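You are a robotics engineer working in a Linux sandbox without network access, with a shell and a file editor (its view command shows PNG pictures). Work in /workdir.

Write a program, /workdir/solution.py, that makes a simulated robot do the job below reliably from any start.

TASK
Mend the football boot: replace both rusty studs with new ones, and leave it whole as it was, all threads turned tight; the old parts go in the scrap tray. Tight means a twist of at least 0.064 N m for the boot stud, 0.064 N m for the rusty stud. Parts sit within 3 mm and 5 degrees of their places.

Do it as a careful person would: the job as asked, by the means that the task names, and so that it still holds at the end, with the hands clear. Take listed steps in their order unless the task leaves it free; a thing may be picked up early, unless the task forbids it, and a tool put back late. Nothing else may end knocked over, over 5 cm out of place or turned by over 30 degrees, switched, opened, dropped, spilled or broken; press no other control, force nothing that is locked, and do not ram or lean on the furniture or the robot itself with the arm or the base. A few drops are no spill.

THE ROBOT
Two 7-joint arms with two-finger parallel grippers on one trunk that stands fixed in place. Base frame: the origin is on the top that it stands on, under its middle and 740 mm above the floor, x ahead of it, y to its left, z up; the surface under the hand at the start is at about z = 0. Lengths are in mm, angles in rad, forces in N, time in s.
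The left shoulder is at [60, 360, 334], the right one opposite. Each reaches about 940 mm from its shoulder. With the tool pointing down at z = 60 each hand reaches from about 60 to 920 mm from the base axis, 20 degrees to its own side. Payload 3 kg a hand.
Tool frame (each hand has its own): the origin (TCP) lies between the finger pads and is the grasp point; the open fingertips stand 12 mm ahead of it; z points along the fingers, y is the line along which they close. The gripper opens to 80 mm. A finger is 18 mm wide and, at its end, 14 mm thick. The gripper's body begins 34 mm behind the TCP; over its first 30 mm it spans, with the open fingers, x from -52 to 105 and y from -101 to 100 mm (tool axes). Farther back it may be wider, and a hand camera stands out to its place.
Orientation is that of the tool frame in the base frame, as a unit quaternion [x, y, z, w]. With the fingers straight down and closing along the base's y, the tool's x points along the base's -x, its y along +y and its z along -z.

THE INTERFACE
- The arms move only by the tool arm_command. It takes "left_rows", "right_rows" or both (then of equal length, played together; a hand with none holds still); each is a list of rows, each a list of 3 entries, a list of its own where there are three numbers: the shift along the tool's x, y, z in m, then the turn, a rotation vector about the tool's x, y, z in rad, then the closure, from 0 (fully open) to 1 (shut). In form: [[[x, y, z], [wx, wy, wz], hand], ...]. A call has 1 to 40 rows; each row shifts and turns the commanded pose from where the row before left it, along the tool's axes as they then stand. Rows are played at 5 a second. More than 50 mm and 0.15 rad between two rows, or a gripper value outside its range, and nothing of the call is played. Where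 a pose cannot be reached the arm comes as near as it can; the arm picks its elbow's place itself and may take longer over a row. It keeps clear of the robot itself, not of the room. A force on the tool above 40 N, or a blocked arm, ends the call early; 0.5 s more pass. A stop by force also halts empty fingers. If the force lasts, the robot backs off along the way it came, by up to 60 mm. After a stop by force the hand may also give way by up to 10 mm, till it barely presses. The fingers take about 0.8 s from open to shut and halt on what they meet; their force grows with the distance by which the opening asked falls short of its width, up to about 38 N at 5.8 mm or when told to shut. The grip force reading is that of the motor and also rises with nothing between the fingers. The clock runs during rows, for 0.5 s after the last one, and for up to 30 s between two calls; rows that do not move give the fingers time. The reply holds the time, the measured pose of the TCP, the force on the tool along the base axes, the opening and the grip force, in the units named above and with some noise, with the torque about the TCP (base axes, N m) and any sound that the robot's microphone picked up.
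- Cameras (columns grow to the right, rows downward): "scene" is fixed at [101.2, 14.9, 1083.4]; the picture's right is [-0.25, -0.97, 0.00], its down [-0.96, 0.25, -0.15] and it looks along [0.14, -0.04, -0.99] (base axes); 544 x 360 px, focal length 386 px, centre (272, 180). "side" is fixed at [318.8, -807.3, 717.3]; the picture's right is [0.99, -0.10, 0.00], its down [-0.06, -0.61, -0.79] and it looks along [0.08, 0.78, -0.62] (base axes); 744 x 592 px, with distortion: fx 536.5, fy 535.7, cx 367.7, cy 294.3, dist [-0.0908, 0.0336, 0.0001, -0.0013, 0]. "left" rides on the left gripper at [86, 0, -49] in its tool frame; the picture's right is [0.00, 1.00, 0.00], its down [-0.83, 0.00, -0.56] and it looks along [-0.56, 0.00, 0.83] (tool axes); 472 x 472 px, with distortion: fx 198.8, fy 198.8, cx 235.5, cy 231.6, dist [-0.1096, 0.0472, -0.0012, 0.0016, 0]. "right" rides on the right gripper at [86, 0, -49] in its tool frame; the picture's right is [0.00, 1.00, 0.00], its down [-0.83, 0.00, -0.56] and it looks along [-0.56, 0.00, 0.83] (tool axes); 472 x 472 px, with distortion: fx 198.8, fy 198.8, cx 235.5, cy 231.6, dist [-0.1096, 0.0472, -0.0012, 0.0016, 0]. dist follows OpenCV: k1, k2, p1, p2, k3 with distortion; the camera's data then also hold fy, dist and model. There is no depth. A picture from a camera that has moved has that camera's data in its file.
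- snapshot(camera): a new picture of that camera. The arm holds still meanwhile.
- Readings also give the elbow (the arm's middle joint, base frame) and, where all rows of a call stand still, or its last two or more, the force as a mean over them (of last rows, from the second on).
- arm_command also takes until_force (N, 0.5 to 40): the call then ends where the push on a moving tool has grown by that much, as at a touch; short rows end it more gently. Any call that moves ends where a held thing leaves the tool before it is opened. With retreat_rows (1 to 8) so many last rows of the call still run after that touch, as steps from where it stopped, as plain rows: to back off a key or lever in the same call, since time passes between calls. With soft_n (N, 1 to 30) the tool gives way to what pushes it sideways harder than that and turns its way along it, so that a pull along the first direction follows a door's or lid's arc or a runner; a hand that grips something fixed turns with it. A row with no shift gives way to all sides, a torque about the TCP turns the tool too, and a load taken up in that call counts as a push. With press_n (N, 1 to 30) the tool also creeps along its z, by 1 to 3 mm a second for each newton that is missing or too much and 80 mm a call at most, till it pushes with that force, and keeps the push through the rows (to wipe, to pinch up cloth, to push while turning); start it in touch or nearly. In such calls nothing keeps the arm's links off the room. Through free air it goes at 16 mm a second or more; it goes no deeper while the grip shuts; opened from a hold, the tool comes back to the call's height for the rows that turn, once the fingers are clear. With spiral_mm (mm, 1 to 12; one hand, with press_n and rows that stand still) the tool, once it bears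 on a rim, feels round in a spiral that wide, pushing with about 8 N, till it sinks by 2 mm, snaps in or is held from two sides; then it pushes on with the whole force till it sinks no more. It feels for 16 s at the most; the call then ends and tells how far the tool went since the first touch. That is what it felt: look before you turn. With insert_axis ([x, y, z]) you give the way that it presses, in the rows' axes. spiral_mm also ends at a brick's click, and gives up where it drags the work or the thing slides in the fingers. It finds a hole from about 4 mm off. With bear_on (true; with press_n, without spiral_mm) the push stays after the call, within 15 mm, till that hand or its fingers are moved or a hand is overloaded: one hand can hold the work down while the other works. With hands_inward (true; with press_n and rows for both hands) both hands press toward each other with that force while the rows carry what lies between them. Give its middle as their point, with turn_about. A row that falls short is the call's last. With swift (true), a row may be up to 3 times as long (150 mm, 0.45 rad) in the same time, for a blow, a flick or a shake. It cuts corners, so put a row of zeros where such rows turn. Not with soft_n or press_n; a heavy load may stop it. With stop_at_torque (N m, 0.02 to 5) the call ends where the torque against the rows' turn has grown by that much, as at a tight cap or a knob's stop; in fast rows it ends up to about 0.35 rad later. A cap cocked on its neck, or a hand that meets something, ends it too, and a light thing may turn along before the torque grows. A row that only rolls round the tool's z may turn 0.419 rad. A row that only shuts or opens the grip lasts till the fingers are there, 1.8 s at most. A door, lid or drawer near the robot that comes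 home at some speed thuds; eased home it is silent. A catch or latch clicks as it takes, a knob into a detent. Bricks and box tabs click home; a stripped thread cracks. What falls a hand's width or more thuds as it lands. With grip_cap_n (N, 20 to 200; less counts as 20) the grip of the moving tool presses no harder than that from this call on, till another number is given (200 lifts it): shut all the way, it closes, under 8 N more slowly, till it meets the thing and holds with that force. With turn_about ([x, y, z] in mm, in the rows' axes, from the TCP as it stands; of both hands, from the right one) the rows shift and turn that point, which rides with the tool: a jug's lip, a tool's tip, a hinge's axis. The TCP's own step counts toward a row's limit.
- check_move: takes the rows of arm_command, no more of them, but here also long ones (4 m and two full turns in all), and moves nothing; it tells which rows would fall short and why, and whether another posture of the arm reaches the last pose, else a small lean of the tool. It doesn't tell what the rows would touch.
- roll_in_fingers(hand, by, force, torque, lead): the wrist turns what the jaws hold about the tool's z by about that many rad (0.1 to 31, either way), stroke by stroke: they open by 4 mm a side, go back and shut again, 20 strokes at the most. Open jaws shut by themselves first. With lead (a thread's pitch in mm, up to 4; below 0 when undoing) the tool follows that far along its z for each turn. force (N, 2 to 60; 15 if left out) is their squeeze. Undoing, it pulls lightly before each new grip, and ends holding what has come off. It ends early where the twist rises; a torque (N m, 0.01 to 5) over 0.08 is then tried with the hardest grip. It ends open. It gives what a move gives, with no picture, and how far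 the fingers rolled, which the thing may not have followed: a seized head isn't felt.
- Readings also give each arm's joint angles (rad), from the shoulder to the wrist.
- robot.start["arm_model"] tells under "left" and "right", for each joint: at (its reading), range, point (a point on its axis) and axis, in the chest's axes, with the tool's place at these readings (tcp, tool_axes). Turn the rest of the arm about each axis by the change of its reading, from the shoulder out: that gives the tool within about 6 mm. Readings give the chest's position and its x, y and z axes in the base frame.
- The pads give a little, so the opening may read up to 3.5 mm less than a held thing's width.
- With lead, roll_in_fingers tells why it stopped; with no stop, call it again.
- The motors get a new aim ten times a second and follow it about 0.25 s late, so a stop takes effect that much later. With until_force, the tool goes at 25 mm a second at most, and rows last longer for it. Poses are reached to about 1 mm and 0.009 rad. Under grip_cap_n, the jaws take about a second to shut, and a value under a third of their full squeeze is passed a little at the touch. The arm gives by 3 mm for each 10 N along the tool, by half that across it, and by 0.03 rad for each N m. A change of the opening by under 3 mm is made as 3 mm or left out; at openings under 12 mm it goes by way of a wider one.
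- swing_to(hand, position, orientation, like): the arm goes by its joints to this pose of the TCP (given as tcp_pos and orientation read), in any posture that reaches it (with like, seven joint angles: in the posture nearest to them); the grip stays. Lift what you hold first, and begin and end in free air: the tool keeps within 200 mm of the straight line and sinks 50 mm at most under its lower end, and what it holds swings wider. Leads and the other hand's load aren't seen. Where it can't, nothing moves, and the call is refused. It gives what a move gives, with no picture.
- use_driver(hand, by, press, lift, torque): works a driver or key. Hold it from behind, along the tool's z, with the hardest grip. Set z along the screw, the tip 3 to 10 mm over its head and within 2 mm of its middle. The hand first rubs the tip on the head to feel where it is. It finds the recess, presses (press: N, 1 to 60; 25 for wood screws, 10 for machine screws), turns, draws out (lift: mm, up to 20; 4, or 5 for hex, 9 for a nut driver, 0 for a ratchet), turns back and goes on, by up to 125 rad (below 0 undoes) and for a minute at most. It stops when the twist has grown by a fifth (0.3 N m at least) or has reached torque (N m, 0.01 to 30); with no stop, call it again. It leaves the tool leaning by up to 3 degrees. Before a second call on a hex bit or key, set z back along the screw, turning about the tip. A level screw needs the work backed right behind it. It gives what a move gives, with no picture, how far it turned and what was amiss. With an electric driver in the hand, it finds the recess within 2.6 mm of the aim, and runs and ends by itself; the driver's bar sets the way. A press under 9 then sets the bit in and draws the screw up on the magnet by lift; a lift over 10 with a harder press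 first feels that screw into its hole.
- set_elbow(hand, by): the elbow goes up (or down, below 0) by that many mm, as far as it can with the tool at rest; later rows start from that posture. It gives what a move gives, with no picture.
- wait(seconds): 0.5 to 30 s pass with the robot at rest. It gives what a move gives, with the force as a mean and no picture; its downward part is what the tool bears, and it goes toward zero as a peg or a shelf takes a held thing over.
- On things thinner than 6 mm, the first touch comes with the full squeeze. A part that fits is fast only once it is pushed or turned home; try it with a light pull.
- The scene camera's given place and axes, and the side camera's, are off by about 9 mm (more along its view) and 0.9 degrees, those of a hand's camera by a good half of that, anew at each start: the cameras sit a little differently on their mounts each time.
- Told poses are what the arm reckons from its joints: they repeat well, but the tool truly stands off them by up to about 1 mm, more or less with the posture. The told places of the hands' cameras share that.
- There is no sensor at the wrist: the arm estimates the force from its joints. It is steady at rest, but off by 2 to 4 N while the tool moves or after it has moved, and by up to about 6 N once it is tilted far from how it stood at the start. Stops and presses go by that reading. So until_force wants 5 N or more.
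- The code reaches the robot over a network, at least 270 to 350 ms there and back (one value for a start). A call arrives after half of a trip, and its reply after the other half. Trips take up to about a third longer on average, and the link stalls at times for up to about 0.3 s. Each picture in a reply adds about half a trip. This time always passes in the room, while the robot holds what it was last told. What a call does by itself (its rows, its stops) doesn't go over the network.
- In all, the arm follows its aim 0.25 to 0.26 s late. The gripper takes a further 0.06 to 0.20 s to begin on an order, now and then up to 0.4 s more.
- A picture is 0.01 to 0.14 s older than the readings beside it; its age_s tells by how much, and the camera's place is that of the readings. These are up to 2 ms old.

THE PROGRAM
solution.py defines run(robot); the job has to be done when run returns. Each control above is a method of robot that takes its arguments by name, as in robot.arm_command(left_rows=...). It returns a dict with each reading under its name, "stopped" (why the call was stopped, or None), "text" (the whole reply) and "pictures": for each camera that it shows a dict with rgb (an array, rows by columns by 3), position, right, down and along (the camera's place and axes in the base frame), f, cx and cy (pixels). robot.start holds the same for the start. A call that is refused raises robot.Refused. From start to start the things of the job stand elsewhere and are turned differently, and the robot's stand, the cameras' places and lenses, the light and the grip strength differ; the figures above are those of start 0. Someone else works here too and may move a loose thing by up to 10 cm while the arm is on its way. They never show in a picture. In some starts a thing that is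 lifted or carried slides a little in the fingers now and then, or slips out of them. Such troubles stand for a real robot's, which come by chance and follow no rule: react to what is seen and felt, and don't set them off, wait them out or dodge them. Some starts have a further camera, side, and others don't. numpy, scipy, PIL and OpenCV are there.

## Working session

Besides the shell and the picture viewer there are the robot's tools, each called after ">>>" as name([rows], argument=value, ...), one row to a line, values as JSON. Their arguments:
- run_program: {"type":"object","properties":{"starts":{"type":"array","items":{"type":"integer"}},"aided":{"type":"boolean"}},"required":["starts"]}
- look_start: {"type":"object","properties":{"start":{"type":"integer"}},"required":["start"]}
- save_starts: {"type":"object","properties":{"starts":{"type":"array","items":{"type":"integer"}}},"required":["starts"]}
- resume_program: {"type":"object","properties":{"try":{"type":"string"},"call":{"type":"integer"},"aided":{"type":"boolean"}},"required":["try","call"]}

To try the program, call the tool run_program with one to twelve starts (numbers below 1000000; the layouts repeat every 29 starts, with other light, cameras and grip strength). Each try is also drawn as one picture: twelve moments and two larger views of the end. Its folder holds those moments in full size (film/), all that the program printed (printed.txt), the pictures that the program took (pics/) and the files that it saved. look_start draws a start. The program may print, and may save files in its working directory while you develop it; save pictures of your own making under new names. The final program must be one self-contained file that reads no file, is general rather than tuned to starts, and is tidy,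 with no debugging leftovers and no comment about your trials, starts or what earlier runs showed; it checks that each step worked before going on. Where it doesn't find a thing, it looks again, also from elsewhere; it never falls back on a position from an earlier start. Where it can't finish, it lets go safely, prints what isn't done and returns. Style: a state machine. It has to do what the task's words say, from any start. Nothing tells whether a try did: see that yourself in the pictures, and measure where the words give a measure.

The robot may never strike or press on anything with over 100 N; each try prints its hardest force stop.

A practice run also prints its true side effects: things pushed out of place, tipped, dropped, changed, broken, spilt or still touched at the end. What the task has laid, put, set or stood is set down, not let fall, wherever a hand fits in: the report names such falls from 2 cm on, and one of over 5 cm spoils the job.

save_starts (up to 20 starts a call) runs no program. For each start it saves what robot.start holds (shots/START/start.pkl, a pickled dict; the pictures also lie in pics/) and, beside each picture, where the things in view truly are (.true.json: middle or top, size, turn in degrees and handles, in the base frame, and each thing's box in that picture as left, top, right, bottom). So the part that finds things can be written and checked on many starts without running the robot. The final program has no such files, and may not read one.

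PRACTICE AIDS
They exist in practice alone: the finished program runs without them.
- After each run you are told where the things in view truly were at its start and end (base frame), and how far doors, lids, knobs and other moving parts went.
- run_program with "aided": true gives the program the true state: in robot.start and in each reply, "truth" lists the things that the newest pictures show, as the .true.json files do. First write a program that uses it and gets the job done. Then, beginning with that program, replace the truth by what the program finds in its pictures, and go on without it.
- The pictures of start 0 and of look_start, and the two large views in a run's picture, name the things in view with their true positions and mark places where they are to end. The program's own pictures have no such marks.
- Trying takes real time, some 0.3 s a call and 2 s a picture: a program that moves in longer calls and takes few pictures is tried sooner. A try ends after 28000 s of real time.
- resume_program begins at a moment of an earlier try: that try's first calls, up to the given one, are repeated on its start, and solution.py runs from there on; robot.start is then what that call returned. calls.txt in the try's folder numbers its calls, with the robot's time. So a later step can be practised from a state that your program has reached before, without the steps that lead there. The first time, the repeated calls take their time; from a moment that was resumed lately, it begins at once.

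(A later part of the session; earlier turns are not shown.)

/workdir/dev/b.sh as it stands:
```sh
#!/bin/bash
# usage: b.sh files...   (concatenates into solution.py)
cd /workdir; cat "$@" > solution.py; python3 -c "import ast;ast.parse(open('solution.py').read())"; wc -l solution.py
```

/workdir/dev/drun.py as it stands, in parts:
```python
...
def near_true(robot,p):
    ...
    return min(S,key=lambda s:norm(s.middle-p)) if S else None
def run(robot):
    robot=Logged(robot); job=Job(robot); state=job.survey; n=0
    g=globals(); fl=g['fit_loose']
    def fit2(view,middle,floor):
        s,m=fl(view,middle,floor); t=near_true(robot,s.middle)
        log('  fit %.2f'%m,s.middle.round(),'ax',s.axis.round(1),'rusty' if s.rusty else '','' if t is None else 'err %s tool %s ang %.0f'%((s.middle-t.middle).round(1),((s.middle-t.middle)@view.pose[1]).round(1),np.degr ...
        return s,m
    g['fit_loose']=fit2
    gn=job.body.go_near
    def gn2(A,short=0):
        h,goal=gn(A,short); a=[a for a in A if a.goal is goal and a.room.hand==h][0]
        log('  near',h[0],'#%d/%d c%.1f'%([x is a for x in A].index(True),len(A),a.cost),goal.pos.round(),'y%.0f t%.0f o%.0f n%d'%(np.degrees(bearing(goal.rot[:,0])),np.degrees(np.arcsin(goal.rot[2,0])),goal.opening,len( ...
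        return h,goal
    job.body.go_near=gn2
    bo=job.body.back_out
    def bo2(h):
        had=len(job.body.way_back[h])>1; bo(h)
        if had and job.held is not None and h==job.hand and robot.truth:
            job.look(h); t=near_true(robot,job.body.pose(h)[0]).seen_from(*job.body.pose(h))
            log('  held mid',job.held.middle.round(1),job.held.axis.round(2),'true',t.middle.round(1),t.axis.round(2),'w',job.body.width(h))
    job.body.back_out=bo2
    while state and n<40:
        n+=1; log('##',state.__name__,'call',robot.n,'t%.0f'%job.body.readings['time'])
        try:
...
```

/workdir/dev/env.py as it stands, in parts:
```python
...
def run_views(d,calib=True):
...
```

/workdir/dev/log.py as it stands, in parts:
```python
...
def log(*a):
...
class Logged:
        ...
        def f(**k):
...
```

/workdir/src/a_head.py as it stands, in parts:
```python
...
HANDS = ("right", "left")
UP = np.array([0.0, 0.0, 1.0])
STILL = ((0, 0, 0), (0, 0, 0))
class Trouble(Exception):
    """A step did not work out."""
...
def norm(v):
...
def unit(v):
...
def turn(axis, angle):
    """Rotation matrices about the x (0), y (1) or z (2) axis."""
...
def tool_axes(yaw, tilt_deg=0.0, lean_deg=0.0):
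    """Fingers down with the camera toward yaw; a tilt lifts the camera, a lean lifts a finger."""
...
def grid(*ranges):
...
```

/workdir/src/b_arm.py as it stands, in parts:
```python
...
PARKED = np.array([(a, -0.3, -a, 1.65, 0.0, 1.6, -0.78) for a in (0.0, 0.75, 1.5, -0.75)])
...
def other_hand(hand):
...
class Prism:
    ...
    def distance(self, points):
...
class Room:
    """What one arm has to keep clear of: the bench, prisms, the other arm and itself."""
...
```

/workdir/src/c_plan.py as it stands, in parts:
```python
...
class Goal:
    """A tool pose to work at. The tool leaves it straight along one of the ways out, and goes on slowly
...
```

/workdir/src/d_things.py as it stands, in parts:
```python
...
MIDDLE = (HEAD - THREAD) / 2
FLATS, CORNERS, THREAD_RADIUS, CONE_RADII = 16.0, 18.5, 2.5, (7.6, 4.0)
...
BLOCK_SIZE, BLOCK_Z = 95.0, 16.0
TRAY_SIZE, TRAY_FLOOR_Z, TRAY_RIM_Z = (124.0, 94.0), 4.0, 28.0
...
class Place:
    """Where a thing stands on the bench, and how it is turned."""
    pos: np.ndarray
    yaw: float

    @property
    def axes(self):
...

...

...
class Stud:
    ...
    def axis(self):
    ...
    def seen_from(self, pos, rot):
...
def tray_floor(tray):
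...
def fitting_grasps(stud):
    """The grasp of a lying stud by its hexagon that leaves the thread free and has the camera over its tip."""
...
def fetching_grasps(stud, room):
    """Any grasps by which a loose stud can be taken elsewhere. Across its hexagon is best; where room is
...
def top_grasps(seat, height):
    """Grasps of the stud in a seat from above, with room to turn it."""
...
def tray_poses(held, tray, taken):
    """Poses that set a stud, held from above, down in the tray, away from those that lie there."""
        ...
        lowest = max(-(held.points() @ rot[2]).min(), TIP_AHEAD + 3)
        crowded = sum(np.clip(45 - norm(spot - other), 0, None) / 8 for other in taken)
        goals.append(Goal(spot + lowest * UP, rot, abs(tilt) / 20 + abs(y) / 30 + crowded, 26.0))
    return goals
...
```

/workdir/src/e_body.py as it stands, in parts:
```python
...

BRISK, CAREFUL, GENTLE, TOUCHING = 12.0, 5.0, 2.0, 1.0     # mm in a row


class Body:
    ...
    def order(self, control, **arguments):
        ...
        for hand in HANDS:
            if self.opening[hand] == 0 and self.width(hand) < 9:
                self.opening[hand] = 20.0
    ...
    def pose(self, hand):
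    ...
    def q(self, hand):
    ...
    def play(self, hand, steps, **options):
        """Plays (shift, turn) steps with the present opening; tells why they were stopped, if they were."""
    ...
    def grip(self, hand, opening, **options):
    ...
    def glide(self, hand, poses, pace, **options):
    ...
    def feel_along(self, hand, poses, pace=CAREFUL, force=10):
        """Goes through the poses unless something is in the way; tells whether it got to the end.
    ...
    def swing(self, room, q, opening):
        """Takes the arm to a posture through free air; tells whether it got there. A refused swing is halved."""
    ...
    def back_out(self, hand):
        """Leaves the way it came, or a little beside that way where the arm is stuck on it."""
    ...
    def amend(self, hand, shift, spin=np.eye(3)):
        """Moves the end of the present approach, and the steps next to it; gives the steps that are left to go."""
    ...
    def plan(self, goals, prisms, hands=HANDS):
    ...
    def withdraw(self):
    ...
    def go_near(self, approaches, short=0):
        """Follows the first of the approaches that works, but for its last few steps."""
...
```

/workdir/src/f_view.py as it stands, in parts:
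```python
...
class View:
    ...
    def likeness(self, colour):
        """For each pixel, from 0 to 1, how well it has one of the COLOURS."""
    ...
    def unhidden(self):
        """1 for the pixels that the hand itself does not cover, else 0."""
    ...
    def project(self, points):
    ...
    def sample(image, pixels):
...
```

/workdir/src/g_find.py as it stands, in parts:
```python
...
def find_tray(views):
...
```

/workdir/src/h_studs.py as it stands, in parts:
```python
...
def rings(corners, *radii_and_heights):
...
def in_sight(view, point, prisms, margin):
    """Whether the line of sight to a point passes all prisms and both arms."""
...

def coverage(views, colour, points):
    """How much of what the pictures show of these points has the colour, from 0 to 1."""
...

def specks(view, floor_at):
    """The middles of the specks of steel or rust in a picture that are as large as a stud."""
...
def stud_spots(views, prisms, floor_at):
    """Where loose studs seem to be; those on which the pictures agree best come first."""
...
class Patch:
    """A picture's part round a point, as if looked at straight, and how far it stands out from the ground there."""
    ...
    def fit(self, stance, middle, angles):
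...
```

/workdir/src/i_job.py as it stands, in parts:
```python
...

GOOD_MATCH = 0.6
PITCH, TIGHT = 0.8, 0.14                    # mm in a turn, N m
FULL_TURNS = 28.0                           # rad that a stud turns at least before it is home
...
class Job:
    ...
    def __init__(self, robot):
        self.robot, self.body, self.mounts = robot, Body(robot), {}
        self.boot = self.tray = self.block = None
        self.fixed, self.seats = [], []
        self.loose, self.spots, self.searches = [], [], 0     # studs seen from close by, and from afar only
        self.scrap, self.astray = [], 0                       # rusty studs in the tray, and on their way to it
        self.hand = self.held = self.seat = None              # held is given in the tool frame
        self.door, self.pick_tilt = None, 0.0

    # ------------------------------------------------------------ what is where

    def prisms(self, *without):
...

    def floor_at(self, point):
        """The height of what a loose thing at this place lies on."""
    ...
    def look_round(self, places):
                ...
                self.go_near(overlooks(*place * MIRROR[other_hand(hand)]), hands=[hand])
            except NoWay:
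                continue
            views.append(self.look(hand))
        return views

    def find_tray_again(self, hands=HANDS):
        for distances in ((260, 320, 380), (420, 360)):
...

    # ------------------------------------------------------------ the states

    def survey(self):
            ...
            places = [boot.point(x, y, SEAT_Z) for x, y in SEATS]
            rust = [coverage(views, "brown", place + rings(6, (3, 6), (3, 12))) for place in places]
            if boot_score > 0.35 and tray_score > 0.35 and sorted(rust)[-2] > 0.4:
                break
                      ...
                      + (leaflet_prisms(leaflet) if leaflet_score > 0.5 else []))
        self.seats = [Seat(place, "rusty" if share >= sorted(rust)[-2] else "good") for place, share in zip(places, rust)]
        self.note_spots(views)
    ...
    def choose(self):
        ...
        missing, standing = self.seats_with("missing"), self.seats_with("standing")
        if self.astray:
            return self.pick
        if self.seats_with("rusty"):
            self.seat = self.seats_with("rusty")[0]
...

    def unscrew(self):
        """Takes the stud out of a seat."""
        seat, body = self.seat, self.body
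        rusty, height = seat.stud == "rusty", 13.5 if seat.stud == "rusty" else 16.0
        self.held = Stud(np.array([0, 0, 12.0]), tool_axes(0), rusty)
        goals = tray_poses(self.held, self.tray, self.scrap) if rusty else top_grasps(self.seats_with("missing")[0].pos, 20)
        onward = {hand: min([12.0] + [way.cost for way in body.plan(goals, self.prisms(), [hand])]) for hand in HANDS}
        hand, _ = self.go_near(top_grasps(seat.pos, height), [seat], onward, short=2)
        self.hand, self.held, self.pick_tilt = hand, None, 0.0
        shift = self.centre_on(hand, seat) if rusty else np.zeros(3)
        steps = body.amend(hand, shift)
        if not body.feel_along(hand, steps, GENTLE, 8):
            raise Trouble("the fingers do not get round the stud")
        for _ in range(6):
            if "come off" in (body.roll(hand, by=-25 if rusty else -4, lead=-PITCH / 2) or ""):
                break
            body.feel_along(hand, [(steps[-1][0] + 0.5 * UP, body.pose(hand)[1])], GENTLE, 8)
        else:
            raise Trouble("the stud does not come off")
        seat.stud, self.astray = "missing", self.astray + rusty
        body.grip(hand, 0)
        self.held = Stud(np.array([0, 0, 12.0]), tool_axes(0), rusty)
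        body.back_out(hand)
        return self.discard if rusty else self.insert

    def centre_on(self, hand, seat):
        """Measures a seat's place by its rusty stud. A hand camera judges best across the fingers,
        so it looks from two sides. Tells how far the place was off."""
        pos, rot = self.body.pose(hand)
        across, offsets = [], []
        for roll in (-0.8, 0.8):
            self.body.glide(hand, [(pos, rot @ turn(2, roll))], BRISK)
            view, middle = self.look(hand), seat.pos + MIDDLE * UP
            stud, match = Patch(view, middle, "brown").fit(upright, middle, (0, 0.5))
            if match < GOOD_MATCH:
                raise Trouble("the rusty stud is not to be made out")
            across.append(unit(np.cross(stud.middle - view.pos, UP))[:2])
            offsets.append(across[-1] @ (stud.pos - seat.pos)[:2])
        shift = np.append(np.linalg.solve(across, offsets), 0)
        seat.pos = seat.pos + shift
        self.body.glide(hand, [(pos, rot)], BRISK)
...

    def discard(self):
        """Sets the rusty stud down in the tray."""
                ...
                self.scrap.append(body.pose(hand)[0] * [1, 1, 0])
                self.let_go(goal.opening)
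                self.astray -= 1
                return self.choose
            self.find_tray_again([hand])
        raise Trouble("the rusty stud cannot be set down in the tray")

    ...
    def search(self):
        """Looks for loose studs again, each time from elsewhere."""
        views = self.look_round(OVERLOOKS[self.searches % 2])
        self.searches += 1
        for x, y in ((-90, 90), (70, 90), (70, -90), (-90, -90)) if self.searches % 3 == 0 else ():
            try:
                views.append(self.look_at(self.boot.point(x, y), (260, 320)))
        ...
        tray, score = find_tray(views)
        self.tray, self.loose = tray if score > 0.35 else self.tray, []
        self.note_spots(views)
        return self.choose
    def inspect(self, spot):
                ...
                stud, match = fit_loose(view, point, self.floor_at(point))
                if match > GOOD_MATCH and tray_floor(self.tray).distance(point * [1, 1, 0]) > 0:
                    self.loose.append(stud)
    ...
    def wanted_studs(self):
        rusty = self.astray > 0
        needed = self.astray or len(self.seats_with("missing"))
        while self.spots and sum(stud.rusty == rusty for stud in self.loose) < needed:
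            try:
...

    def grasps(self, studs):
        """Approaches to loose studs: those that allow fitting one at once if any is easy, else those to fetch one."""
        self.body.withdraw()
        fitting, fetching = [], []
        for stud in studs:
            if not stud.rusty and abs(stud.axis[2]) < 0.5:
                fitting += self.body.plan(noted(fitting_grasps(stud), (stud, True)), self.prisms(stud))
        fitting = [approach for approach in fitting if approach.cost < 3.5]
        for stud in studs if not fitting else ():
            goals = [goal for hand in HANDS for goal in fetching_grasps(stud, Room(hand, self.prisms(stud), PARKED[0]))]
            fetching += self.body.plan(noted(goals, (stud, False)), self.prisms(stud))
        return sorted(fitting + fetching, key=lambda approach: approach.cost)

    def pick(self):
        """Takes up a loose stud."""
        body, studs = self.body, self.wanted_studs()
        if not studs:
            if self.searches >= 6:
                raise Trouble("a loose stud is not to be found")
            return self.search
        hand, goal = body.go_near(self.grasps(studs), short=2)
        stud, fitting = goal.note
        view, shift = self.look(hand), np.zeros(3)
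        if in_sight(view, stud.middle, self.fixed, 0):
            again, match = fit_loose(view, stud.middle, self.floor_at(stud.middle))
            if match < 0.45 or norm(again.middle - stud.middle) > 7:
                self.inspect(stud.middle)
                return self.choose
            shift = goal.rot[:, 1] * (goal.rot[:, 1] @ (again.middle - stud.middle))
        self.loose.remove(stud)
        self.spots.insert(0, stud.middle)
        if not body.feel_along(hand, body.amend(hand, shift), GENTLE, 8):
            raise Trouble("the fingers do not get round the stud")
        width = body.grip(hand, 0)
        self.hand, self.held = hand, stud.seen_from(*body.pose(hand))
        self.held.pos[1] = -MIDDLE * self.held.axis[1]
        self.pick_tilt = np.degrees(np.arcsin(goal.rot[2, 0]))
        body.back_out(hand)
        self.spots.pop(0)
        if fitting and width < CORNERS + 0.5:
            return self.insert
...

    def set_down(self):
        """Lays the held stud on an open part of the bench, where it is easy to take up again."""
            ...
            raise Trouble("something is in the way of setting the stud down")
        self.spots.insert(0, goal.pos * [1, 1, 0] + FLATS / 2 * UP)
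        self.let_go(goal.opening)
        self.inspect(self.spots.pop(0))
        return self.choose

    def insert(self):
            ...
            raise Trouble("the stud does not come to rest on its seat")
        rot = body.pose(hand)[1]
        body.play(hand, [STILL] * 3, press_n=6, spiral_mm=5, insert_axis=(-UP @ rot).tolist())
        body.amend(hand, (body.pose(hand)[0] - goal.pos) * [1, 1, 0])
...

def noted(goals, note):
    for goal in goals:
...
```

```bash
cd /workdir; cp -r src src_bak1; python3 - <<'E'
p='src/i_job.py'; s=open(p).read()
def between(a,b):
    i=s.index(a); return s[i:s.index(b,i)]
def rep(a,b):
    global s
    assert s.count(a)==1,(s.count(a),a)
    s=s.replace(a,b)
rep("PITCH, TIGHT = 0.8, 0.14 ","PITCH, TIGHT = 0.8, 0.17 ")
rep(between("        self.boot = self.tray = self.block = None","    # ------------------------------------------------------------ what is where"),
'''        self.boot = self.tray = self.block = None
        self.fixed, self.seats = [], []
        self.loose, self.spots, self.searches = [], [], 0     # studs seen from close by, and from afar only
        self.scrap, self.written_off = [], 0                  # rusty studs in the tray, and not to be found
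        self.hand = self.held = None                          # the held stud is given in the tool frame
        self.held_tilt = 0.0                                  # the tool's tilt at which it lies level
        self.seat = self.door = None                          # the seat worked on, and the one to hand on from

''')
rep('''    def floor_at(self, point):''','''    def astray(self):
        """How many rusty studs are neither on the boot nor in the tray."""
        return max(RUSTY_COUNT - len(self.seats_with("rusty")) - len(self.scrap) - self.written_off, 0)

    def in_tray(self, point):
        return tray_floor(self.tray).distance(point * [1, 1, 0]) < 0

    def floor_at(self, point):''')
rep('''GOOD_MATCH = 0.6
''','''RUSTY_COUNT = 2
GOOD_MATCH = 0.6
''')
rep(between("    def find_tray_again(self","    # ------------------------------------------------------------ the states"),
'''    def look_into_tray(self, hands=HANDS):
        """Finds the tray again, and the rusty studs in it."""
        for distances in ((240, 300, 360), (420, 360), (200, 260)):
            view = self.look_at(self.tray.pos + TRAY_RIM_Z * UP, distances, hands)
            tray, score = find_tray([view])
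            if score > 0.35:
                moved, self.tray = norm(tray.pos - self.tray.pos) > 25, tray
                if score > 0.45 and not moved:
                    self.scrap = rust_in(view, tray)
                    return
        raise Trouble("the scrap tray is not to be seen")

    def note_spots(self, views):
        hiding = [p for p in self.prisms(*self.loose) if p.centre[2] > BLOCK_Z / 2]
        self.spots = [spot for spot in stud_spots(views, hiding, self.floor_at) if not self.in_tray(spot)]

''')
rep('''        if self.astray:
            return self.pick
''','''        if self.astray():
            return self.pick
''')
rep(between("    def unscrew(self):","    def discard(self):"),
'''    def unscrew(self):
        """Takes the stud out of a seat, with the hand that can best carry it on."""
        seat, body = self.seat, self.body
        rusty = seat.stud == "rusty"
        held = Stud(np.array([0, 0, 12.0]), tool_axes(0), rusty)
        target = (self.seats_with("missing") + [seat])[0]
        goals = tray_poses(held, self.tray, self.scrap) if rusty else top_grasps(target.pos, 20)
        onward = {hand: min([12.0] + [way.cost for way in body.plan(goals, self.prisms(target), [hand])])
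                  for hand in HANDS}
        hand, _ = self.go_near(top_grasps(seat.pos, 13.5 if rusty else 16.0), [seat], onward, short=2)
        was = seat.pos
        if rusty and not self.centre_on(hand, seat):
            seat.stud = "missing"
            return self.search
        steps = self.close_in(hand, seat.pos - was)
        for _ in range(6):
            if "come off" in self.turn_stud(hand, seat, by=-25, lead=-PITCH / 2):
                break
            body.feel_along(hand, [(steps[-1][0] + 0.5 * UP, body.pose(hand)[1])], GENTLE, 8)
        else:
            raise Trouble("the stud does not come off")
        body.grip(hand, 0)
        self.hand, self.held, self.held_tilt = hand, held, 0.0
        body.back_out(hand)
        seat.stud = "missing"
        return self.discard if rusty else self.insert

    def centre_on(self, hand, seat):
        """Measures a seat's place by its rusty stud; tells whether that is there. A hand camera judges best
        across the fingers, so it looks from two sides."""
        pos, rot = self.body.pose(hand)
        middle, views = seat.pos + MIDDLE * UP, []
        for roll in (-0.8, 0.8):
            self.body.glide(hand, [(pos, rot @ turn(2, roll))], BRISK)
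            views.append(self.look(hand))
        self.body.glide(hand, [(pos, rot)], BRISK)
        fits = [Patch(view, middle, "brown").fit(upright, middle, (0, 0.5)) for view in views]
        if min(match for _, match in fits) < GOOD_MATCH:
            if rust_on(views, seat.pos) > 0.3:
                raise Trouble("the rusty stud is not to be made out")
            return False
        across = np.array([unit(np.cross(stud.middle - view.pos, UP)) for (stud, _), view in zip(fits, views)])
        offsets = [line @ (stud.pos - seat.pos) for line, (stud, _) in zip(across, fits)]
        seat.pos = seat.pos + np.append(np.linalg.solve(across[:, :2], offsets), 0)
        return True

    def close_in(self, hand, shift):
        """Goes the last steps of an approach, which put the open fingers round a stud."""
        steps = self.body.amend(hand, shift)
        if not self.body.feel_along(hand, steps, GENTLE, 8):
            raise Trouble("the fingers do not get round the stud")
        return steps

    def turn_stud(self, hand, seat, **options):
        stopped = self.body.roll(hand, **options) or ""
        seat.turned += self.body.readings["fingers rolled"]
        if self.body.width(hand) < EMPTY:
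            seat.stud = "rusty" if seat.stud == "rusty" else "missing"
            raise Trouble("there is no stud between the fingers")
        return stopped

''')
rep('''                self.let_go(goal.opening)
                self.astray -= 1
                return self.choose
            self.find_tray_again([hand])
''','''                self.let_go(goal.opening)
                return self.choose
            self.look_into_tray([hand])
''')
rep('''            except NoWay:
                return self.set_down
''','''            except NoWay:
                return self.set_down
''')
rep('''        """Looks for loose studs again, each time from elsewhere."""
''','''        """Looks for loose studs again, each time from elsewhere."""
        self.loose = []
        if self.astray():
            self.look_into_tray()
''')
rep('''        self.tray, self.loose = tray if score > 0.35 else self.tray, []
''','''        if score > 0.35 and norm(tray.pos - self.tray.pos) > 15:
            self.tray = tray
''')
rep('''                if match > GOOD_MATCH and tray_floor(self.tray).distance(point * [1, 1, 0]) > 0:''','''                if match > GOOD_MATCH and not (stud.rusty and self.in_tray(point)):''')
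rep('''        rusty = self.astray > 0
        needed = self.astray or len(self.seats_with("missing"))
''','''        rusty = self.astray() > 0
        needed = self.astray() or len(self.seats_with("missing"))
''')
rep(between("    def grasps(self, studs):","    def set_down(self):"),
'''    def grasps(self, studs):
        """Approaches to loose studs: to fit one at once or, where that is not easy, to fetch it."""
        self.body.withdraw()
        found = []
        for stud in studs:
            if not stud.rusty and abs(stud.axis[2]) < 0.5:
                found += self.body.plan(noted(fitting_grasps(stud), (stud, True)), self.prisms(stud))
        for stud in studs if all(approach.cost > 3.5 for approach in found) else ():
            prisms = self.prisms(stud)
            goals = [goal for hand in HANDS for goal in fetching_grasps(stud, Room(hand, prisms, PARKED[0]))]
            found += self.body.plan(noted(goals, (stud, False)), prisms, dict.fromkeys(HANDS, 2.0))
        return sorted(found, key=lambda approach: approach.cost)

    def pick(self):
        """Takes up a loose stud."""
        body, studs = self.body, self.wanted_studs()
        if not studs:
            if self.searches < 6:
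                return self.search
            if not self.astray():
                return None
            self.written_off, self.searches = self.written_off + self.astray(), 0
            return self.choose
        hand, goal = body.go_near(self.grasps(studs), short=2)
        stud, fitting = goal.note
        view, shift = self.look(hand), np.zeros(3)
        if in_sight(view, stud.middle, self.fixed, 0):
            again, match = fit_loose(view, stud.middle, self.floor_at(stud.middle))
            if match < 0.45 or norm(again.middle - stud.middle) > 8:
                self.inspect(stud.middle)
                return self.choose
            shift = goal.rot[:, 1] * (goal.rot[:, 1] @ (again.middle - stud.middle))
        self.loose.remove(stud)
        self.spots.insert(0, stud.middle)
        self.close_in(hand, shift)
        width = body.grip(hand, 0)
        self.hand, self.held, self.held_tilt = hand, stud.seen_from(*body.pose(hand)), np.degrees(np.arcsin(goal.rot[2, 0]))
        self.held.pos[1] = -MIDDLE * self.held.axis[1]
        body.back_out(hand)
        self.spots.pop(0)
        self.searches = 0
        if fitting and width < CORNERS + 0.5:
            return self.insert
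        return self.discard if stud.rusty else self.set_down

''')
s=s.replace("self.pick_tilt","self.held_tilt")
rep('''        self.spots.insert(0, goal.pos * [1, 1, 0] + FLATS / 2 * UP)
        self.let_go(goal.opening)
        self.inspect(self.spots.pop(0))
        return self.choose
''','''        self.spots.insert(0, goal.pos * [1, 1, 0] + FLATS / 2 * UP)
        self.let_go(goal.opening)
        return self.choose
''')
rep(between("        rot = body.pose(hand)[1]\n        body.play(hand, [STILL] * 3","def noted("),
'''        down = (-UP @ body.pose(hand)[1]).tolist()
        felt = body.play(hand, [STILL] * 3, press_n=6, spiral_mm=5, insert_axis=down) or ""
        off = body.pose(hand)[0] - goal.pos
        body.amend(hand, off * [1, 1, 0])
        if "sank" not in felt or not -5.5 < off[2] < 2.5:
            raise Trouble("the stud does not go into its seat")
        seat.stud, seat.turned, self.door = "standing", 0.0, None if from_above else seat
        self.let_go(goal.opening)
        return self.choose

    def tighten(self):
        """Screws a standing stud home. One that jams on the way, or turns without end, is taken out again."""
        seat, body = self.seat, self.body
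        hand, goal = self.go_near(top_grasps(seat.pos, 17.0), [seat], short=2)
        self.close_in(hand, np.zeros(3))
        tight = False
        while not tight and seat.turned < 3 * FULL_TURNS:
            before = seat.turned
            stopped = self.turn_stud(hand, seat, by=25, lead=PITCH, torque=TIGHT)
            if seat.turned - before < 1.3:
                if "torque" not in stopped:
                    raise Trouble(f"the stud cannot be turned: {stopped}")
                tight = True
        body.grip(hand, goal.opening)
        body.back_out(hand)
        if not tight or seat.turned < FULL_TURNS:
            return self.unscrew
        seat.stud = "good"
        return self.choose

    def check(self):
        """A last look: both rusty studs have to lie in the tray."""
        self.look_into_tray()
        return self.choose if self.astray() else None

    def recover(self):
        """After a trouble: gets the hands clear, and puts down what one of them still holds."""
        body = self.body
        if self.held and body.opening[self.hand] > 0:
            self.held = None
        for hand in HANDS:
            if 0 < body.opening[hand] < 24:
                body.grip(hand, 26)
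        body.withdraw()
        if self.held:
            return self.discard if self.held.rusty else self.set_down
        return self.choose if self.seats else self.survey

    def leave(self):
        """Puts down what is still held, and takes both arms away."""
        body = self.body
        if self.held and body.opening[self.hand] == 0:
            try:
                self.set_down()
            except Trouble:
                pos, rot = body.pose(self.hand)
                body.way_back[self.hand] = [(pos * [1, 1, 0], rot), (pos + 20 * UP, rot)]
                body.feel_along(self.hand, body.way_back[self.hand][:1], force=6)
                self.let_go(30)
        body.withdraw()
        for hand in HANDS:
            body.swing(Room(hand, self.prisms(), body.q(other_hand(hand))), PARKED[0], body.width(hand))

    def undone(self):
        if not self.seats:
            return ["the boot was not found, so no stud is replaced"]
        lacks = {"rusty": "a rusty stud is still on the boot", "missing": "a seat of the boot has no stud",
                 "standing": "a new stud is not tight"}
        lost = ["a rusty stud is not in the scrap tray"] * (self.astray() + self.written_off)
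        return [lacks[seat.stud] for seat in self.seats if seat.stud != "good"] + lost


''')
rep('''            rust = [coverage(views, "brown", place + rings(6, (3, 6), (3, 12))) for place in places]
            if boot_score > 0.35 and tray_score > 0.35 and sorted(rust)[-2] > 0.4:''','''            rust = [rust_on(views, place) for place in places]
            least = sorted(rust)[-RUSTY_COUNT]
            if boot_score > 0.35 and tray_score > 0.35 and least > 0.4:''')
rep('''"rusty" if share >= sorted(rust)[-2] else "good")''','''"rusty" if share >= least else "good")''')
open(p,'w').write(s)

p='src/h_studs.py'; s=open(p).read()
rep(between("def coverage(","def specks("),'''def rust_on(views, seat):
    """How much rust the pictures show over a seat, from 0 to 1."""
    points = seat + rings(6, (3, 6), (3, 12))
    seen = [view.sample(view.unhidden(), view.project(points)) for view in views]
    like = [view.sample(view.likeness("brown"), view.project(points)) for view in views]
    return np.sum(np.multiply(seen, like)) / (np.sum(seen) + 1e-6)


def rust_in(view, tray):
    """The places of the rusty studs in the tray. A speck of twice a stud's size counts for two."""
    xs, ys = (np.arange(4 - side / 2, side / 2 - 4) for side in TRAY_SIZE)
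    points = (tray.pos + grid(xs, ys, (TRAY_FLOOR_Z + 10,)) @ tray.axes.T).reshape(len(xs), len(ys), 3)
    rust = view.sample(view.likeness("brown") * view.unhidden(), view.project(points)) > 0.5
    pieces, count = ndimage.label(ndimage.binary_opening(rust, iterations=3))
    pieces = [points[pieces == number + 1] * [1, 1, 0] for number in range(count)]
    return [piece.mean(0) for piece in pieces for least in (90, 520) if len(piece) > least]


''')
open(p,'w').write(s)

p='src/d_things.py'; s=open(p).read()
rep('''    pos: np.ndarray
    stud: str
''','''    pos: np.ndarray
    stud: str
    turned: float = 0.0
''')
rep('''        crowded = sum(np.clip(45 - norm(spot - other), 0, None) / 8 for other in taken)
        goals.append(Goal(spot + lowest * UP, rot, abs(tilt) / 20 + abs(y) / 30 + crowded, 26.0))''','''        crowded = sum(np.clip(50 - norm(spot - other), 0, None) / 8 for other in taken) + (x == 0)
        goals.append(Goal(spot + lowest * UP, rot, abs(tilt) / 20 + abs(y) / 30 + crowded, 26.0))''')
open(p,'w').write(s)

p='src/e_body.py'; s=open(p).read()
rep("self.width(hand) < 9:","self.width(hand) < EMPTY:")
rep('''     # mm in a row
''','''     # mm in a row
EMPTY = 9.0                                                # fingers that shut farther hold no stud
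''')
open(p,'w').write(s)

open('src/z_run.py','w').write('''

def run(robot):
    job = Job(robot)
    state, troubles = job.survey, 0
    for _ in range(MOST_STEPS):
        try:
            state = state()
        except (Trouble, robot.Refused) as trouble:
            print(f"{state.__name__}: {trouble}")
            state, troubles = job.recover, troubles + 1
        if state is None or troubles > MOST_TROUBLES:
            break
    try:
        job.leave()
    except (Trouble, robot.Refused) as trouble:
        print(f"leave: {trouble}")
    for what in job.undone():
        print("Not done:", what)
''')
p='src/i_job.py'; s=open(p).read()
rep("RUSTY_COUNT = 2\n","MOST_STEPS, MOST_TROUBLES = 150, 20\nRUSTY_COUNT = 2\n")
open(p,'w').write(s)

p='dev/drun.py'; s=open(p).read()
s=s[:s.index("    while state and n<40:")]+'''    troubles=0
    while state and n<90 and troubles<8:
        n+=1; log('##',state.__name__,'call',robot.n,'t%.0f'%job.body.readings['time'])
        try:
            was=state.__name__; state=state()
            if was in('survey',): log('  seats',[(s.stud,s.pos.round(1).tolist()) for s in job.seats if s.stud!='good'],'spots',[s.round().tolist() for s in job.spots[:4]],job.mounts)
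            if was in('unscrew','tighten'): log('  seat',job.seat.stud,job.seat.pos.round(1),'turned %.1f'%job.seat.turned)
            if was in('check','search'): log('  scrap',[p.round() for p in job.scrap],'spots',[s.round().tolist() for s in job.spots[:6]])
        except (Trouble,robot.Refused) as e:
            log('TROUBLE',e); print('TROUBLE',was,robot.n,e); state=job.recover; troubles+=1
        except Exception:
            traceback.print_exc(); return
    job.leave(); print('undone',job.undone(),'states',n)
'''
s=s.replace("job.look(h); t=near_true(robot,job.body.pose(h)[0]).seen_from(*job.body.pose(h))","job.look(h); t=near_true(robot,job.body.pose(h)[0]); t=(t or job.held).seen_from(*job.body.pose(h))")
s=s.replace("    bo=job.body.back_out\n","""    lo=job.lower
    def lo2(h,goal):
        if robot.truth is not None:
            job.look(h); t=near_true(robot,job.body.pose(h)[0]); t=(t or job.held).seen_from(*job.body.pose(h))
            log('  before lowering: held mid',job.held.middle.round(1),job.held.axis.round(2),'true',t.middle.round(1),t.axis.round(2),'w',job.body.width(h))
        return lo(h,goal)
    job.lower=lo2
    bo=job.body.back_out
""")
open(p,'w').write(s)
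E
cat > tmp/c4.py <<'E'
exec(open('/workdir/dev/env.py').read())
for d,n in (('runs/029_start29',175),('runs/029_start47',169)):
    v=[v for v in run_views(d) if int(v.f[-7:-4])==n][0]
    tray,score=find_tray([v]); print(tray,score,rust_in(v,tray))
    xs, ys = (np.arange(4 - side / 2, side / 2 - 4) for side in TRAY_SIZE)
    points = (tray.pos + grid(xs, ys, (TRAY_FLOOR_Z + 10,)) @ tray.axes.T).reshape(len(xs), len(ys), 3)
    rust = v.sample(v.likeness("brown") * v.unhidden(), v.project(points)) > 0.5
    pieces, count = ndimage.label(ndimage.binary_opening(rust, iterations=3)); print(np.bincount(pieces.ravel())[1:],rust.sum())
    for t in v.truth:
        if t['name']=='rusty stud': print(v.sample(v.colour,v.project(np.array([t['centre']])+rings(4,(3,3)))).round(2).tolist())
E
export OMP_NUM_THREADS=1; python3 tmp/c4.py; (python3 tmp/feas2.py 2 21 26 3 > tmp/fa.txt 2>&1 &  python3 tmp/feas.py 3 21 2 > tmp/fb.txt 2>&1; wait); cat tmp/fa.txt tmp/fb.txt
```

```text
Place(pos=array([197.41, 202.52,   0.  ]), yaw=np.float64(0.23232035226730047)) 0.9357203 [array([200.2 , 221.52,   0.  ]), array([224.84, 221.4 ,   0.  ])]
[272 231] 536
[[0.3199999928474426, 0.25, -0.23000000417232513], [0.36000001430511475, 0.20999999344348907, -0.2800000011920929], [0.3499999940395355, 0.20000000298023224, -0.2199999988079071], [0.36000001430511475, 0.20000000298023224, -0.25999999046325684]]
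[[0.38999998569488525, 0.17000000178813934, -0.36000001430511475], [0.3799999952316284, 0.1599999964237213, -0.3400000035762787], [0.38999998569488525, 0.18000000715255737, -0.23000000417232513], [0.3799999952316284, 0.17000000178813934, -0.23000000417232513]]
Place(pos=array([413.21, 309.44,   0.  ]), yaw=np.float64(2.1139133984199296)) 0.92761433 [array([411.77, 301.82,   0.  ]), array([397.25, 326.4 ,   0.  ])]
[185 199] 403
[[0.38999998569488525, 0.20999999344348907, -0.5400000214576721], [0.36000001430511475, 0.1899999976158142, -0.3499999940395355], [0.3700000047683716, 0.2199999988079071, -0.4399999976158142], [0.41999998688697815, 0.1599999964237213, -0.6600000262260437]]
[[0.4300000071525574, 0.1599999964237213, -0.6200000047683716], [0.3499999940395355, 0.20000000298023224, -0.38999998569488525], [0.3700000047683716, 0.17000000178813934, -0.3700000047683716], [0.4099999964237213, 0.14000000059604645, -0.5699999928474426]]
2  tray 4.5 2.4 | top0 2.3 4.6 ins 1.9 1.7 | top5 3.4  -  ins  -   -  t6
21  tray 0.7 1.0 | top0  -  2.4 ins 1.7 2.0 | top5 5.2 2.6 ins 2.5 4.4 t5
26  tray 0.7 2.6 | top0  -  2.3 ins 1.8 1.8 | top5 3.1 6.4 ins 2.8 9.0 t11
3  tray 0.7 2.0 | top0 6.5 2.3 ins 1.7 1.9 | top5 2.7 2.9 ins 3.0 7.8 t6
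3 look 140 fit NONE fetch NONE | look 140 fit NONE fetch r c1.6 y-145 t33 o28 n10 t6
21 look 140 fit NONE fetch r c4.7 y-41 t-4 o36 n6 | look 180 fit NONE fetch l c9.8 y-163 t-10 o60 n12 t13
2 look 140 fit NONE fetch r c6.6 y169 t-6 o36 n12 | look 140 fit NONE fetch r c7.3 y-34 t45 o42 n17 t16
```

```bash
cd /workdir; sed -i 's/for least in (90, 520)/for least in (90, 360)/' src/h_studs.py; dev/b.sh src/[a-y]_*.py dev/log.py dev/drun.py; python3 -m pyflakes solution.py 2>&1 | head
```

```text
1699 solution.py
python3.13: No module named pyflakes
```

>>> run_program(starts=[30,33,36,45,57,58], aided=true)

```text
start 30: the program crashed; ended at 566 s after 205 calls; force stops 0; side effects: none; picture: runs/034_start30/film.png
truly, at the start (base frame, mm): boot stud middle [216.0, 158.0, 150.0], turned -90.0 degrees; boot stud middle [152.0, -180.0, 8.0], turned 86.0 degrees; boot stud middle [226.0, 32.0, 150.0], turned -90.0 degrees; boot stud middle [165.0, 32.0, 150.0], turned -90.0 degrees; boot stud middle [117.0, -65.0, 8.0], turned -156.0 degrees; boot stud middle [166.0, -24.0, 150.0], turned -90.0 degrees; rusty stud middle [176.0, 158.0, 150.0], turned -90.0 degrees; rusty stud middle [226.0, -24.0, 150.0], turned -90.0 degrees; scrap top [265.0, 351.0, 4.0], turned -85.0 degrees; leaflet middle [492.0, -68.0, 133.0], turned -86.0 degrees; scrap tray middle [265.0, 351.0, 14.0], turned -85.0 degrees
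truly, at the end (base frame, mm): boot stud middle [216.0, 158.0, 150.0], turned -90.0 degrees; boot stud middle [152.0, -180.0, 8.0], turned 86.0 degrees; boot stud middle [226.0, 32.0, 150.0], turned -90.0 degrees; boot stud middle [165.0, 32.0, 150.0], turned -90.0 degrees; boot stud middle [117.0, -65.0, 8.0], turned -156.0 degrees; boot stud middle [166.0, -24.0, 150.0], turned -90.0 degrees; rusty stud middle [170.0, 158.0, 156.0], turned 1.0 degrees; rusty stud middle [264.0, 346.0, 17.0], turned -30.0 degrees; scrap top [265.0, 352.0, 4.0], turned -85.0 degrees; scrap tray middle [265.0, 352.0, 14.0], turned -85.0 degrees; leaflet middle [492.0, -68.0, 133.0], turned -86.0 degrees
TROUBLE unscrew 76 the right hand is caught on something
TROUBLE recover 90 the right hand is caught on something
TROUBLE recover 104 the right hand is caught on something
TROUBLE recover 118 the right hand is caught on something
TROUBLE recover 132 the right hand is caught on something
TROUBLE recover 146 the right hand is caught on something
TROUBLE recover 160 the right hand is caught on something
TROUBLE recover 174 the right hand is caught on something
Traceback (most recent call last):
  File "solution.py", line 1585, in leave
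    self.set_down()
    ~~~~~~~~~~~~~^^
  File "solution.py", line 1515, in set_down
    _, goal = self.go_near(goals, hands=[hand], short=1)
              ~~~~~~~~~~~~^^^^^^^^^^^^^^^^^^^^^^^^^^^^^^
  File "solution.py", line 1238, in go_near
    self.body.withdraw()
    ~~~~~~~~~~~~~~~~~~^^
  File "solution.py", line 801, in withdraw
    self.back_out(hand)
    ~~~~~~~~~~~~~^^^^^^
  File "solution.py", line 1682, in bo2
    had=len(job.body.way_back[h])>1; bo(h)
                                     ~~^^^
  File "solution.py", line 780, in back_out
    raise Trouble(f"the {hand} hand is caught on something")
<run_path>.Trouble: the right hand is caught on something

During handling of the above exception, another exception occurred:

Traceback (most recent call last):
  File "solution.py", line 1699, in run
    job.leave(); print('undone',job.undone(),'states',n)
    ~~~~~~~~~^^
  File "solution.py", line 1590, in leave
    self.let_go(30)
    ~~~~~~~~~~~^^^^
  File "solution.py", line 1406, in let_go
    self.body.back_out(self.hand)
    ~~~~~~~~~~~~~~~~~~^^^^^^^^^^^
  File "solution.py", line 1682, in bo2
    had=len(job.body.way_back[h])>1; bo(h)
                                     ~~^^^
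  File "solution.py", line 780, in back_out
    raise Trouble(f"the {hand} hand is caught on something")
<run_path>.Trouble: the right hand is caught on something

start 33: the program ran to its end; ended at 650 s after 128 calls; force stops 1, the hardest at 40 N; side effects: none; picture: runs/034_start33/film.png
truly, at the start (base frame, mm): boot stud middle [266.0, 208.0, 150.0], turned -90.0 degrees; boot stud middle [356.0, -88.0, 8.0], turned 96.0 degrees; boot stud middle [276.0, 82.0, 150.0], turned -90.0 degrees; boot stud middle [215.0, 82.0, 150.0], turned -90.0 degrees; boot stud middle [236.0, -204.0, 8.0], turned 48.0 degrees; boot stud middle [216.0, 26.0, 150.0], turned -90.0 degrees; rusty stud middle [226.0, 208.0, 150.0], turned -90.0 degrees; rusty stud middle [276.0, 26.0, 150.0], turned -90.0 degrees; scrap top [428.0, 312.0, 4.0], turned -100.0 degrees; leaflet middle [565.0, -23.0, 133.0], turned -100.0 degrees; scrap tray middle [428.0, 312.0, 14.0], turned -100.0 degrees
truly, at the end (base frame, mm): boot stud middle [266.0, 208.0, 150.0], turned -90.0 degrees; boot stud middle [356.0, -88.0, 8.0], turned 96.0 degrees; boot stud middle [276.0, 82.0, 150.0], turned -90.0 degrees; boot stud middle [215.0, 82.0, 150.0], turned -90.0 degrees; boot stud middle [226.0, 208.0, 154.0], turned 90.0 degrees; boot stud middle [216.0, 26.0, 150.0], turned -90.0 degrees; rusty stud middle [419.0, 281.0, 17.0], turned 150.0 degrees; rusty stud middle [428.0, 336.0, 17.0], turned -90.0 degrees; scrap top [428.0, 314.0, 4.0], turned -100.0 degrees
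TROUBLE tighten 126 there is no way to get there
TROUBLE tighten 126 there is no way to get there
TROUBLE tighten 126 there is no way to get there
TROUBLE tighten 126 there is no way to get there
TROUBLE tighten 126 there is no way to get there
TROUBLE tighten 126 there is no way to get there
TROUBLE tighten 126 there is no way to get there
TROUBLE tighten 126 there is no way to get there
undone ['a seat of the boot has no stud', 'a new stud is not tight'] states 36

start 36: the program ran to its end; ended at 2294 s after 632 calls; force stops 0; side effects: none; picture: runs/034_start36/film.png
truly, at the start (base frame, mm): boot stud middle [266.0, 108.0, 150.0], turned -90.0 degrees; boot stud middle [333.0, 22.0, 8.0], turned 52.0 degrees; boot stud middle [276.0, -18.0, 150.0], turned -90.0 degrees; boot stud middle [215.0, -18.0, 150.0], turned -90.0 degrees; boot stud middle [233.0, -265.0, 8.0], turned -29.0 degrees; boot stud middle [216.0, -74.0, 150.0], turned -90.0 degrees; rusty stud middle [226.0, 108.0, 150.0], turned -90.0 degrees; rusty stud middle [276.0, -74.0, 150.0], turned -90.0 degrees; scrap top [228.0, 250.0, 4.0], turned -49.0 degrees; leaflet middle [658.0, 56.0, 133.0], turned -96.0 degrees
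truly, at the end (base frame, mm): boot stud middle [266.0, 108.0, 150.0], turned -90.0 degrees; boot stud middle [333.0, 22.0, 8.0], turned 52.0 degrees; boot stud middle [276.0, -18.0, 150.0], turned -90.0 degrees; boot stud middle [215.0, -18.0, 150.0], turned -90.0 degrees; boot stud middle [240.0, -177.0, 8.0], turned -158.0 degrees; boot stud middle [216.0, -74.0, 150.0], turned -90.0 degrees; rusty stud middle [248.0, 227.0, 17.0], turned -180.0 degrees; rusty stud middle [209.0, 269.0, 17.0], turned -120.0 degrees; scrap top [229.0, 252.0, 4.0], turned -49.0 degrees
undone ['a seat of the boot has no stud', 'a seat of the boot has no stud'] states 90

start 45: the program ran to its end; ended at 298 s after 48 calls; force stops 0; side effects: none; picture: runs/034_start45/film.png
truly, at the start (base frame, mm): boot stud middle [234.0, -108.0, 150.0], turned 90.0 degrees; boot stud middle [215.0, 144.0, 8.0], turned -112.0 degrees; boot stud middle [224.0, 18.0, 150.0], turned 90.0 degrees; boot stud middle [285.0, 18.0, 150.0], turned 90.0 degrees; boot stud middle [282.0, 166.0, 8.0], turned -86.0 degrees; boot stud middle [284.0, 74.0, 150.0], turned 90.0 degrees; rusty stud middle [274.0, -108.0, 150.0], turned 90.0 degrees; rusty stud middle [224.0, 74.0, 150.0], turned 90.0 degrees; scrap top [349.0, -210.0, 4.0], turned 15.0 degrees
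truly, at the end (base frame, mm): boot stud middle [234.0, -108.0, 150.0], turned 90.0 degrees; boot stud middle [215.0, 144.0, 8.0], turned -112.0 degrees; boot stud middle [224.0, 18.0, 150.0], turned 90.0 degrees; boot stud middle [285.0, 18.0, 150.0], turned 90.0 degrees; boot stud middle [282.0, 166.0, 8.0], turned -86.0 degrees; boot stud middle [284.0, 74.0, 150.0], turned 90.0 degrees; rusty stud middle [274.0, -108.0, 150.0], turned 90.0 degrees; rusty stud middle [375.0, -203.0, 17.0], turned -150.0 degrees; scrap top [349.0, -210.0, 4.0], turned 15.0 degrees; scrap tray middle [349.0, -210.0, 14.0], turned 15.0 degrees
TROUBLE unscrew 47 there is no way to get there
TROUBLE unscrew 47 there is no way to get there
TROUBLE unscrew 47 there is no way to get there
TROUBLE unscrew 47 there is no way to get there
TROUBLE unscrew 47 there is no way to get there
TROUBLE unscrew 47 there is no way to get there
TROUBLE unscrew 47 there is no way to get there
TROUBLE unscrew 47 there is no way to get there
undone ['a seat of the boot has no stud', 'a rusty stud is still on the boot'] states 27

start 57: the program ran to its end; ended at 2347 s after 736 calls; force stops 0; side effects: none; picture: runs/034_start57/film.png
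truly, at the start (base frame, mm): boot stud middle [266.0, 108.0, 150.0], turned -90.0 degrees; boot stud middle [334.0, -31.0, 8.0], turned -40.0 degrees; boot stud middle [276.0, -18.0, 150.0], turned -90.0 degrees; boot stud middle [215.0, -18.0, 150.0], turned -90.0 degrees; boot stud middle [387.0, -271.0, 13.0], turned 26.0 degrees; boot stud middle [216.0, -74.0, 150.0], turned -90.0 degrees; rusty stud middle [226.0, 108.0, 150.0], turned -90.0 degrees; rusty stud middle [276.0, -74.0, 150.0], turned -90.0 degrees; scrap top [252.0, 303.0, 4.0], turned -55.0 degrees; leaflet middle [630.0, -115.0, 133.0], turned -78.0 degrees
truly, at the end (base frame, mm): boot stud middle [266.0, 108.0, 150.0], turned -90.0 degrees; boot stud middle [334.0, -31.0, 8.0], turned -40.0 degrees; boot stud middle [276.0, -18.0, 150.0], turned -90.0 degrees; boot stud middle [215.0, -18.0, 150.0], turned -90.0 degrees; boot stud middle [226.0, 108.0, 150.0], turned -91.0 degrees; boot stud middle [216.0, -74.0, 150.0], turned -90.0 degrees; rusty stud middle [238.0, 322.0, 17.0], turned -150.0 degrees; rusty stud middle [271.0, 277.0, 17.0], turned -60.0 degrees; scrap top [252.0, 305.0, 4.0], turned -55.0 degrees
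TROUBLE insert 295 the stud does not go into its seat
undone ['a seat of the boot has no stud'] states 90

start 58: the program ran to its end; ended at 1246 s after 461 calls; force stops 0; side effects: none; picture: runs/034_start58/film.png
truly, at the start (base frame, mm): boot stud middle [266.0, 108.0, 150.0], turned -90.0 degrees; boot stud middle [307.0, -391.0, 8.0], turned -118.0 degrees; boot stud middle [276.0, -18.0, 150.0], turned -90.0 degrees; boot stud middle [215.0, -18.0, 150.0], turned -90.0 degrees; boot stud middle [339.0, -352.0, 8.0], turned -144.0 degrees; boot stud middle [216.0, -74.0, 150.0], turned -90.0 degrees; rusty stud middle [226.0, 108.0, 150.0], turned -90.0 degrees; rusty stud middle [276.0, -74.0, 150.0], turned -90.0 degrees; scrap top [201.0, 206.0, 4.0], turned -167.0 degrees; leaflet middle [651.0, -12.0, 133.0], turned -90.0 degrees; scrap tray middle [201.0, 206.0, 14.0], turned -167.0 degrees
truly, at the end (base frame, mm): boot stud middle [266.0, 108.0, 150.0], turned -90.0 degrees; boot stud middle [540.0, 116.0, 8.0], turned 29.0 degrees; boot stud middle [276.0, -18.0, 150.0], turned -90.0 degrees; boot stud middle [215.0, -18.0, 150.0], turned -90.0 degrees; boot stud middle [276.0, -74.0, 154.0], turned -115.0 degrees; boot stud middle [216.0, -74.0, 150.0], turned -90.0 degrees; rusty stud middle [225.0, 224.0, 17.0], turned -150.0 degrees; rusty stud middle [196.0, 198.0, 12.0], turned -37.0 degrees; scrap top [201.0, 207.0, 4.0], turned -167.0 degrees
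TROUBLE discard 37 the right hand has lost its stud
TROUBLE insert 189 the stud does not go into its seat
TROUBLE recover 216 the left hand has lost its stud
TROUBLE insert 280 there is no way to get there
TROUBLE insert 324 there is no way to get there
TROUBLE insert 368 there is no way to get there
TROUBLE insert 411 there is no way to get there
TROUBLE insert 454 there is no way to get there
undone ['a seat of the boot has no stud', 'a seat of the boot has no stud'] states 42
```

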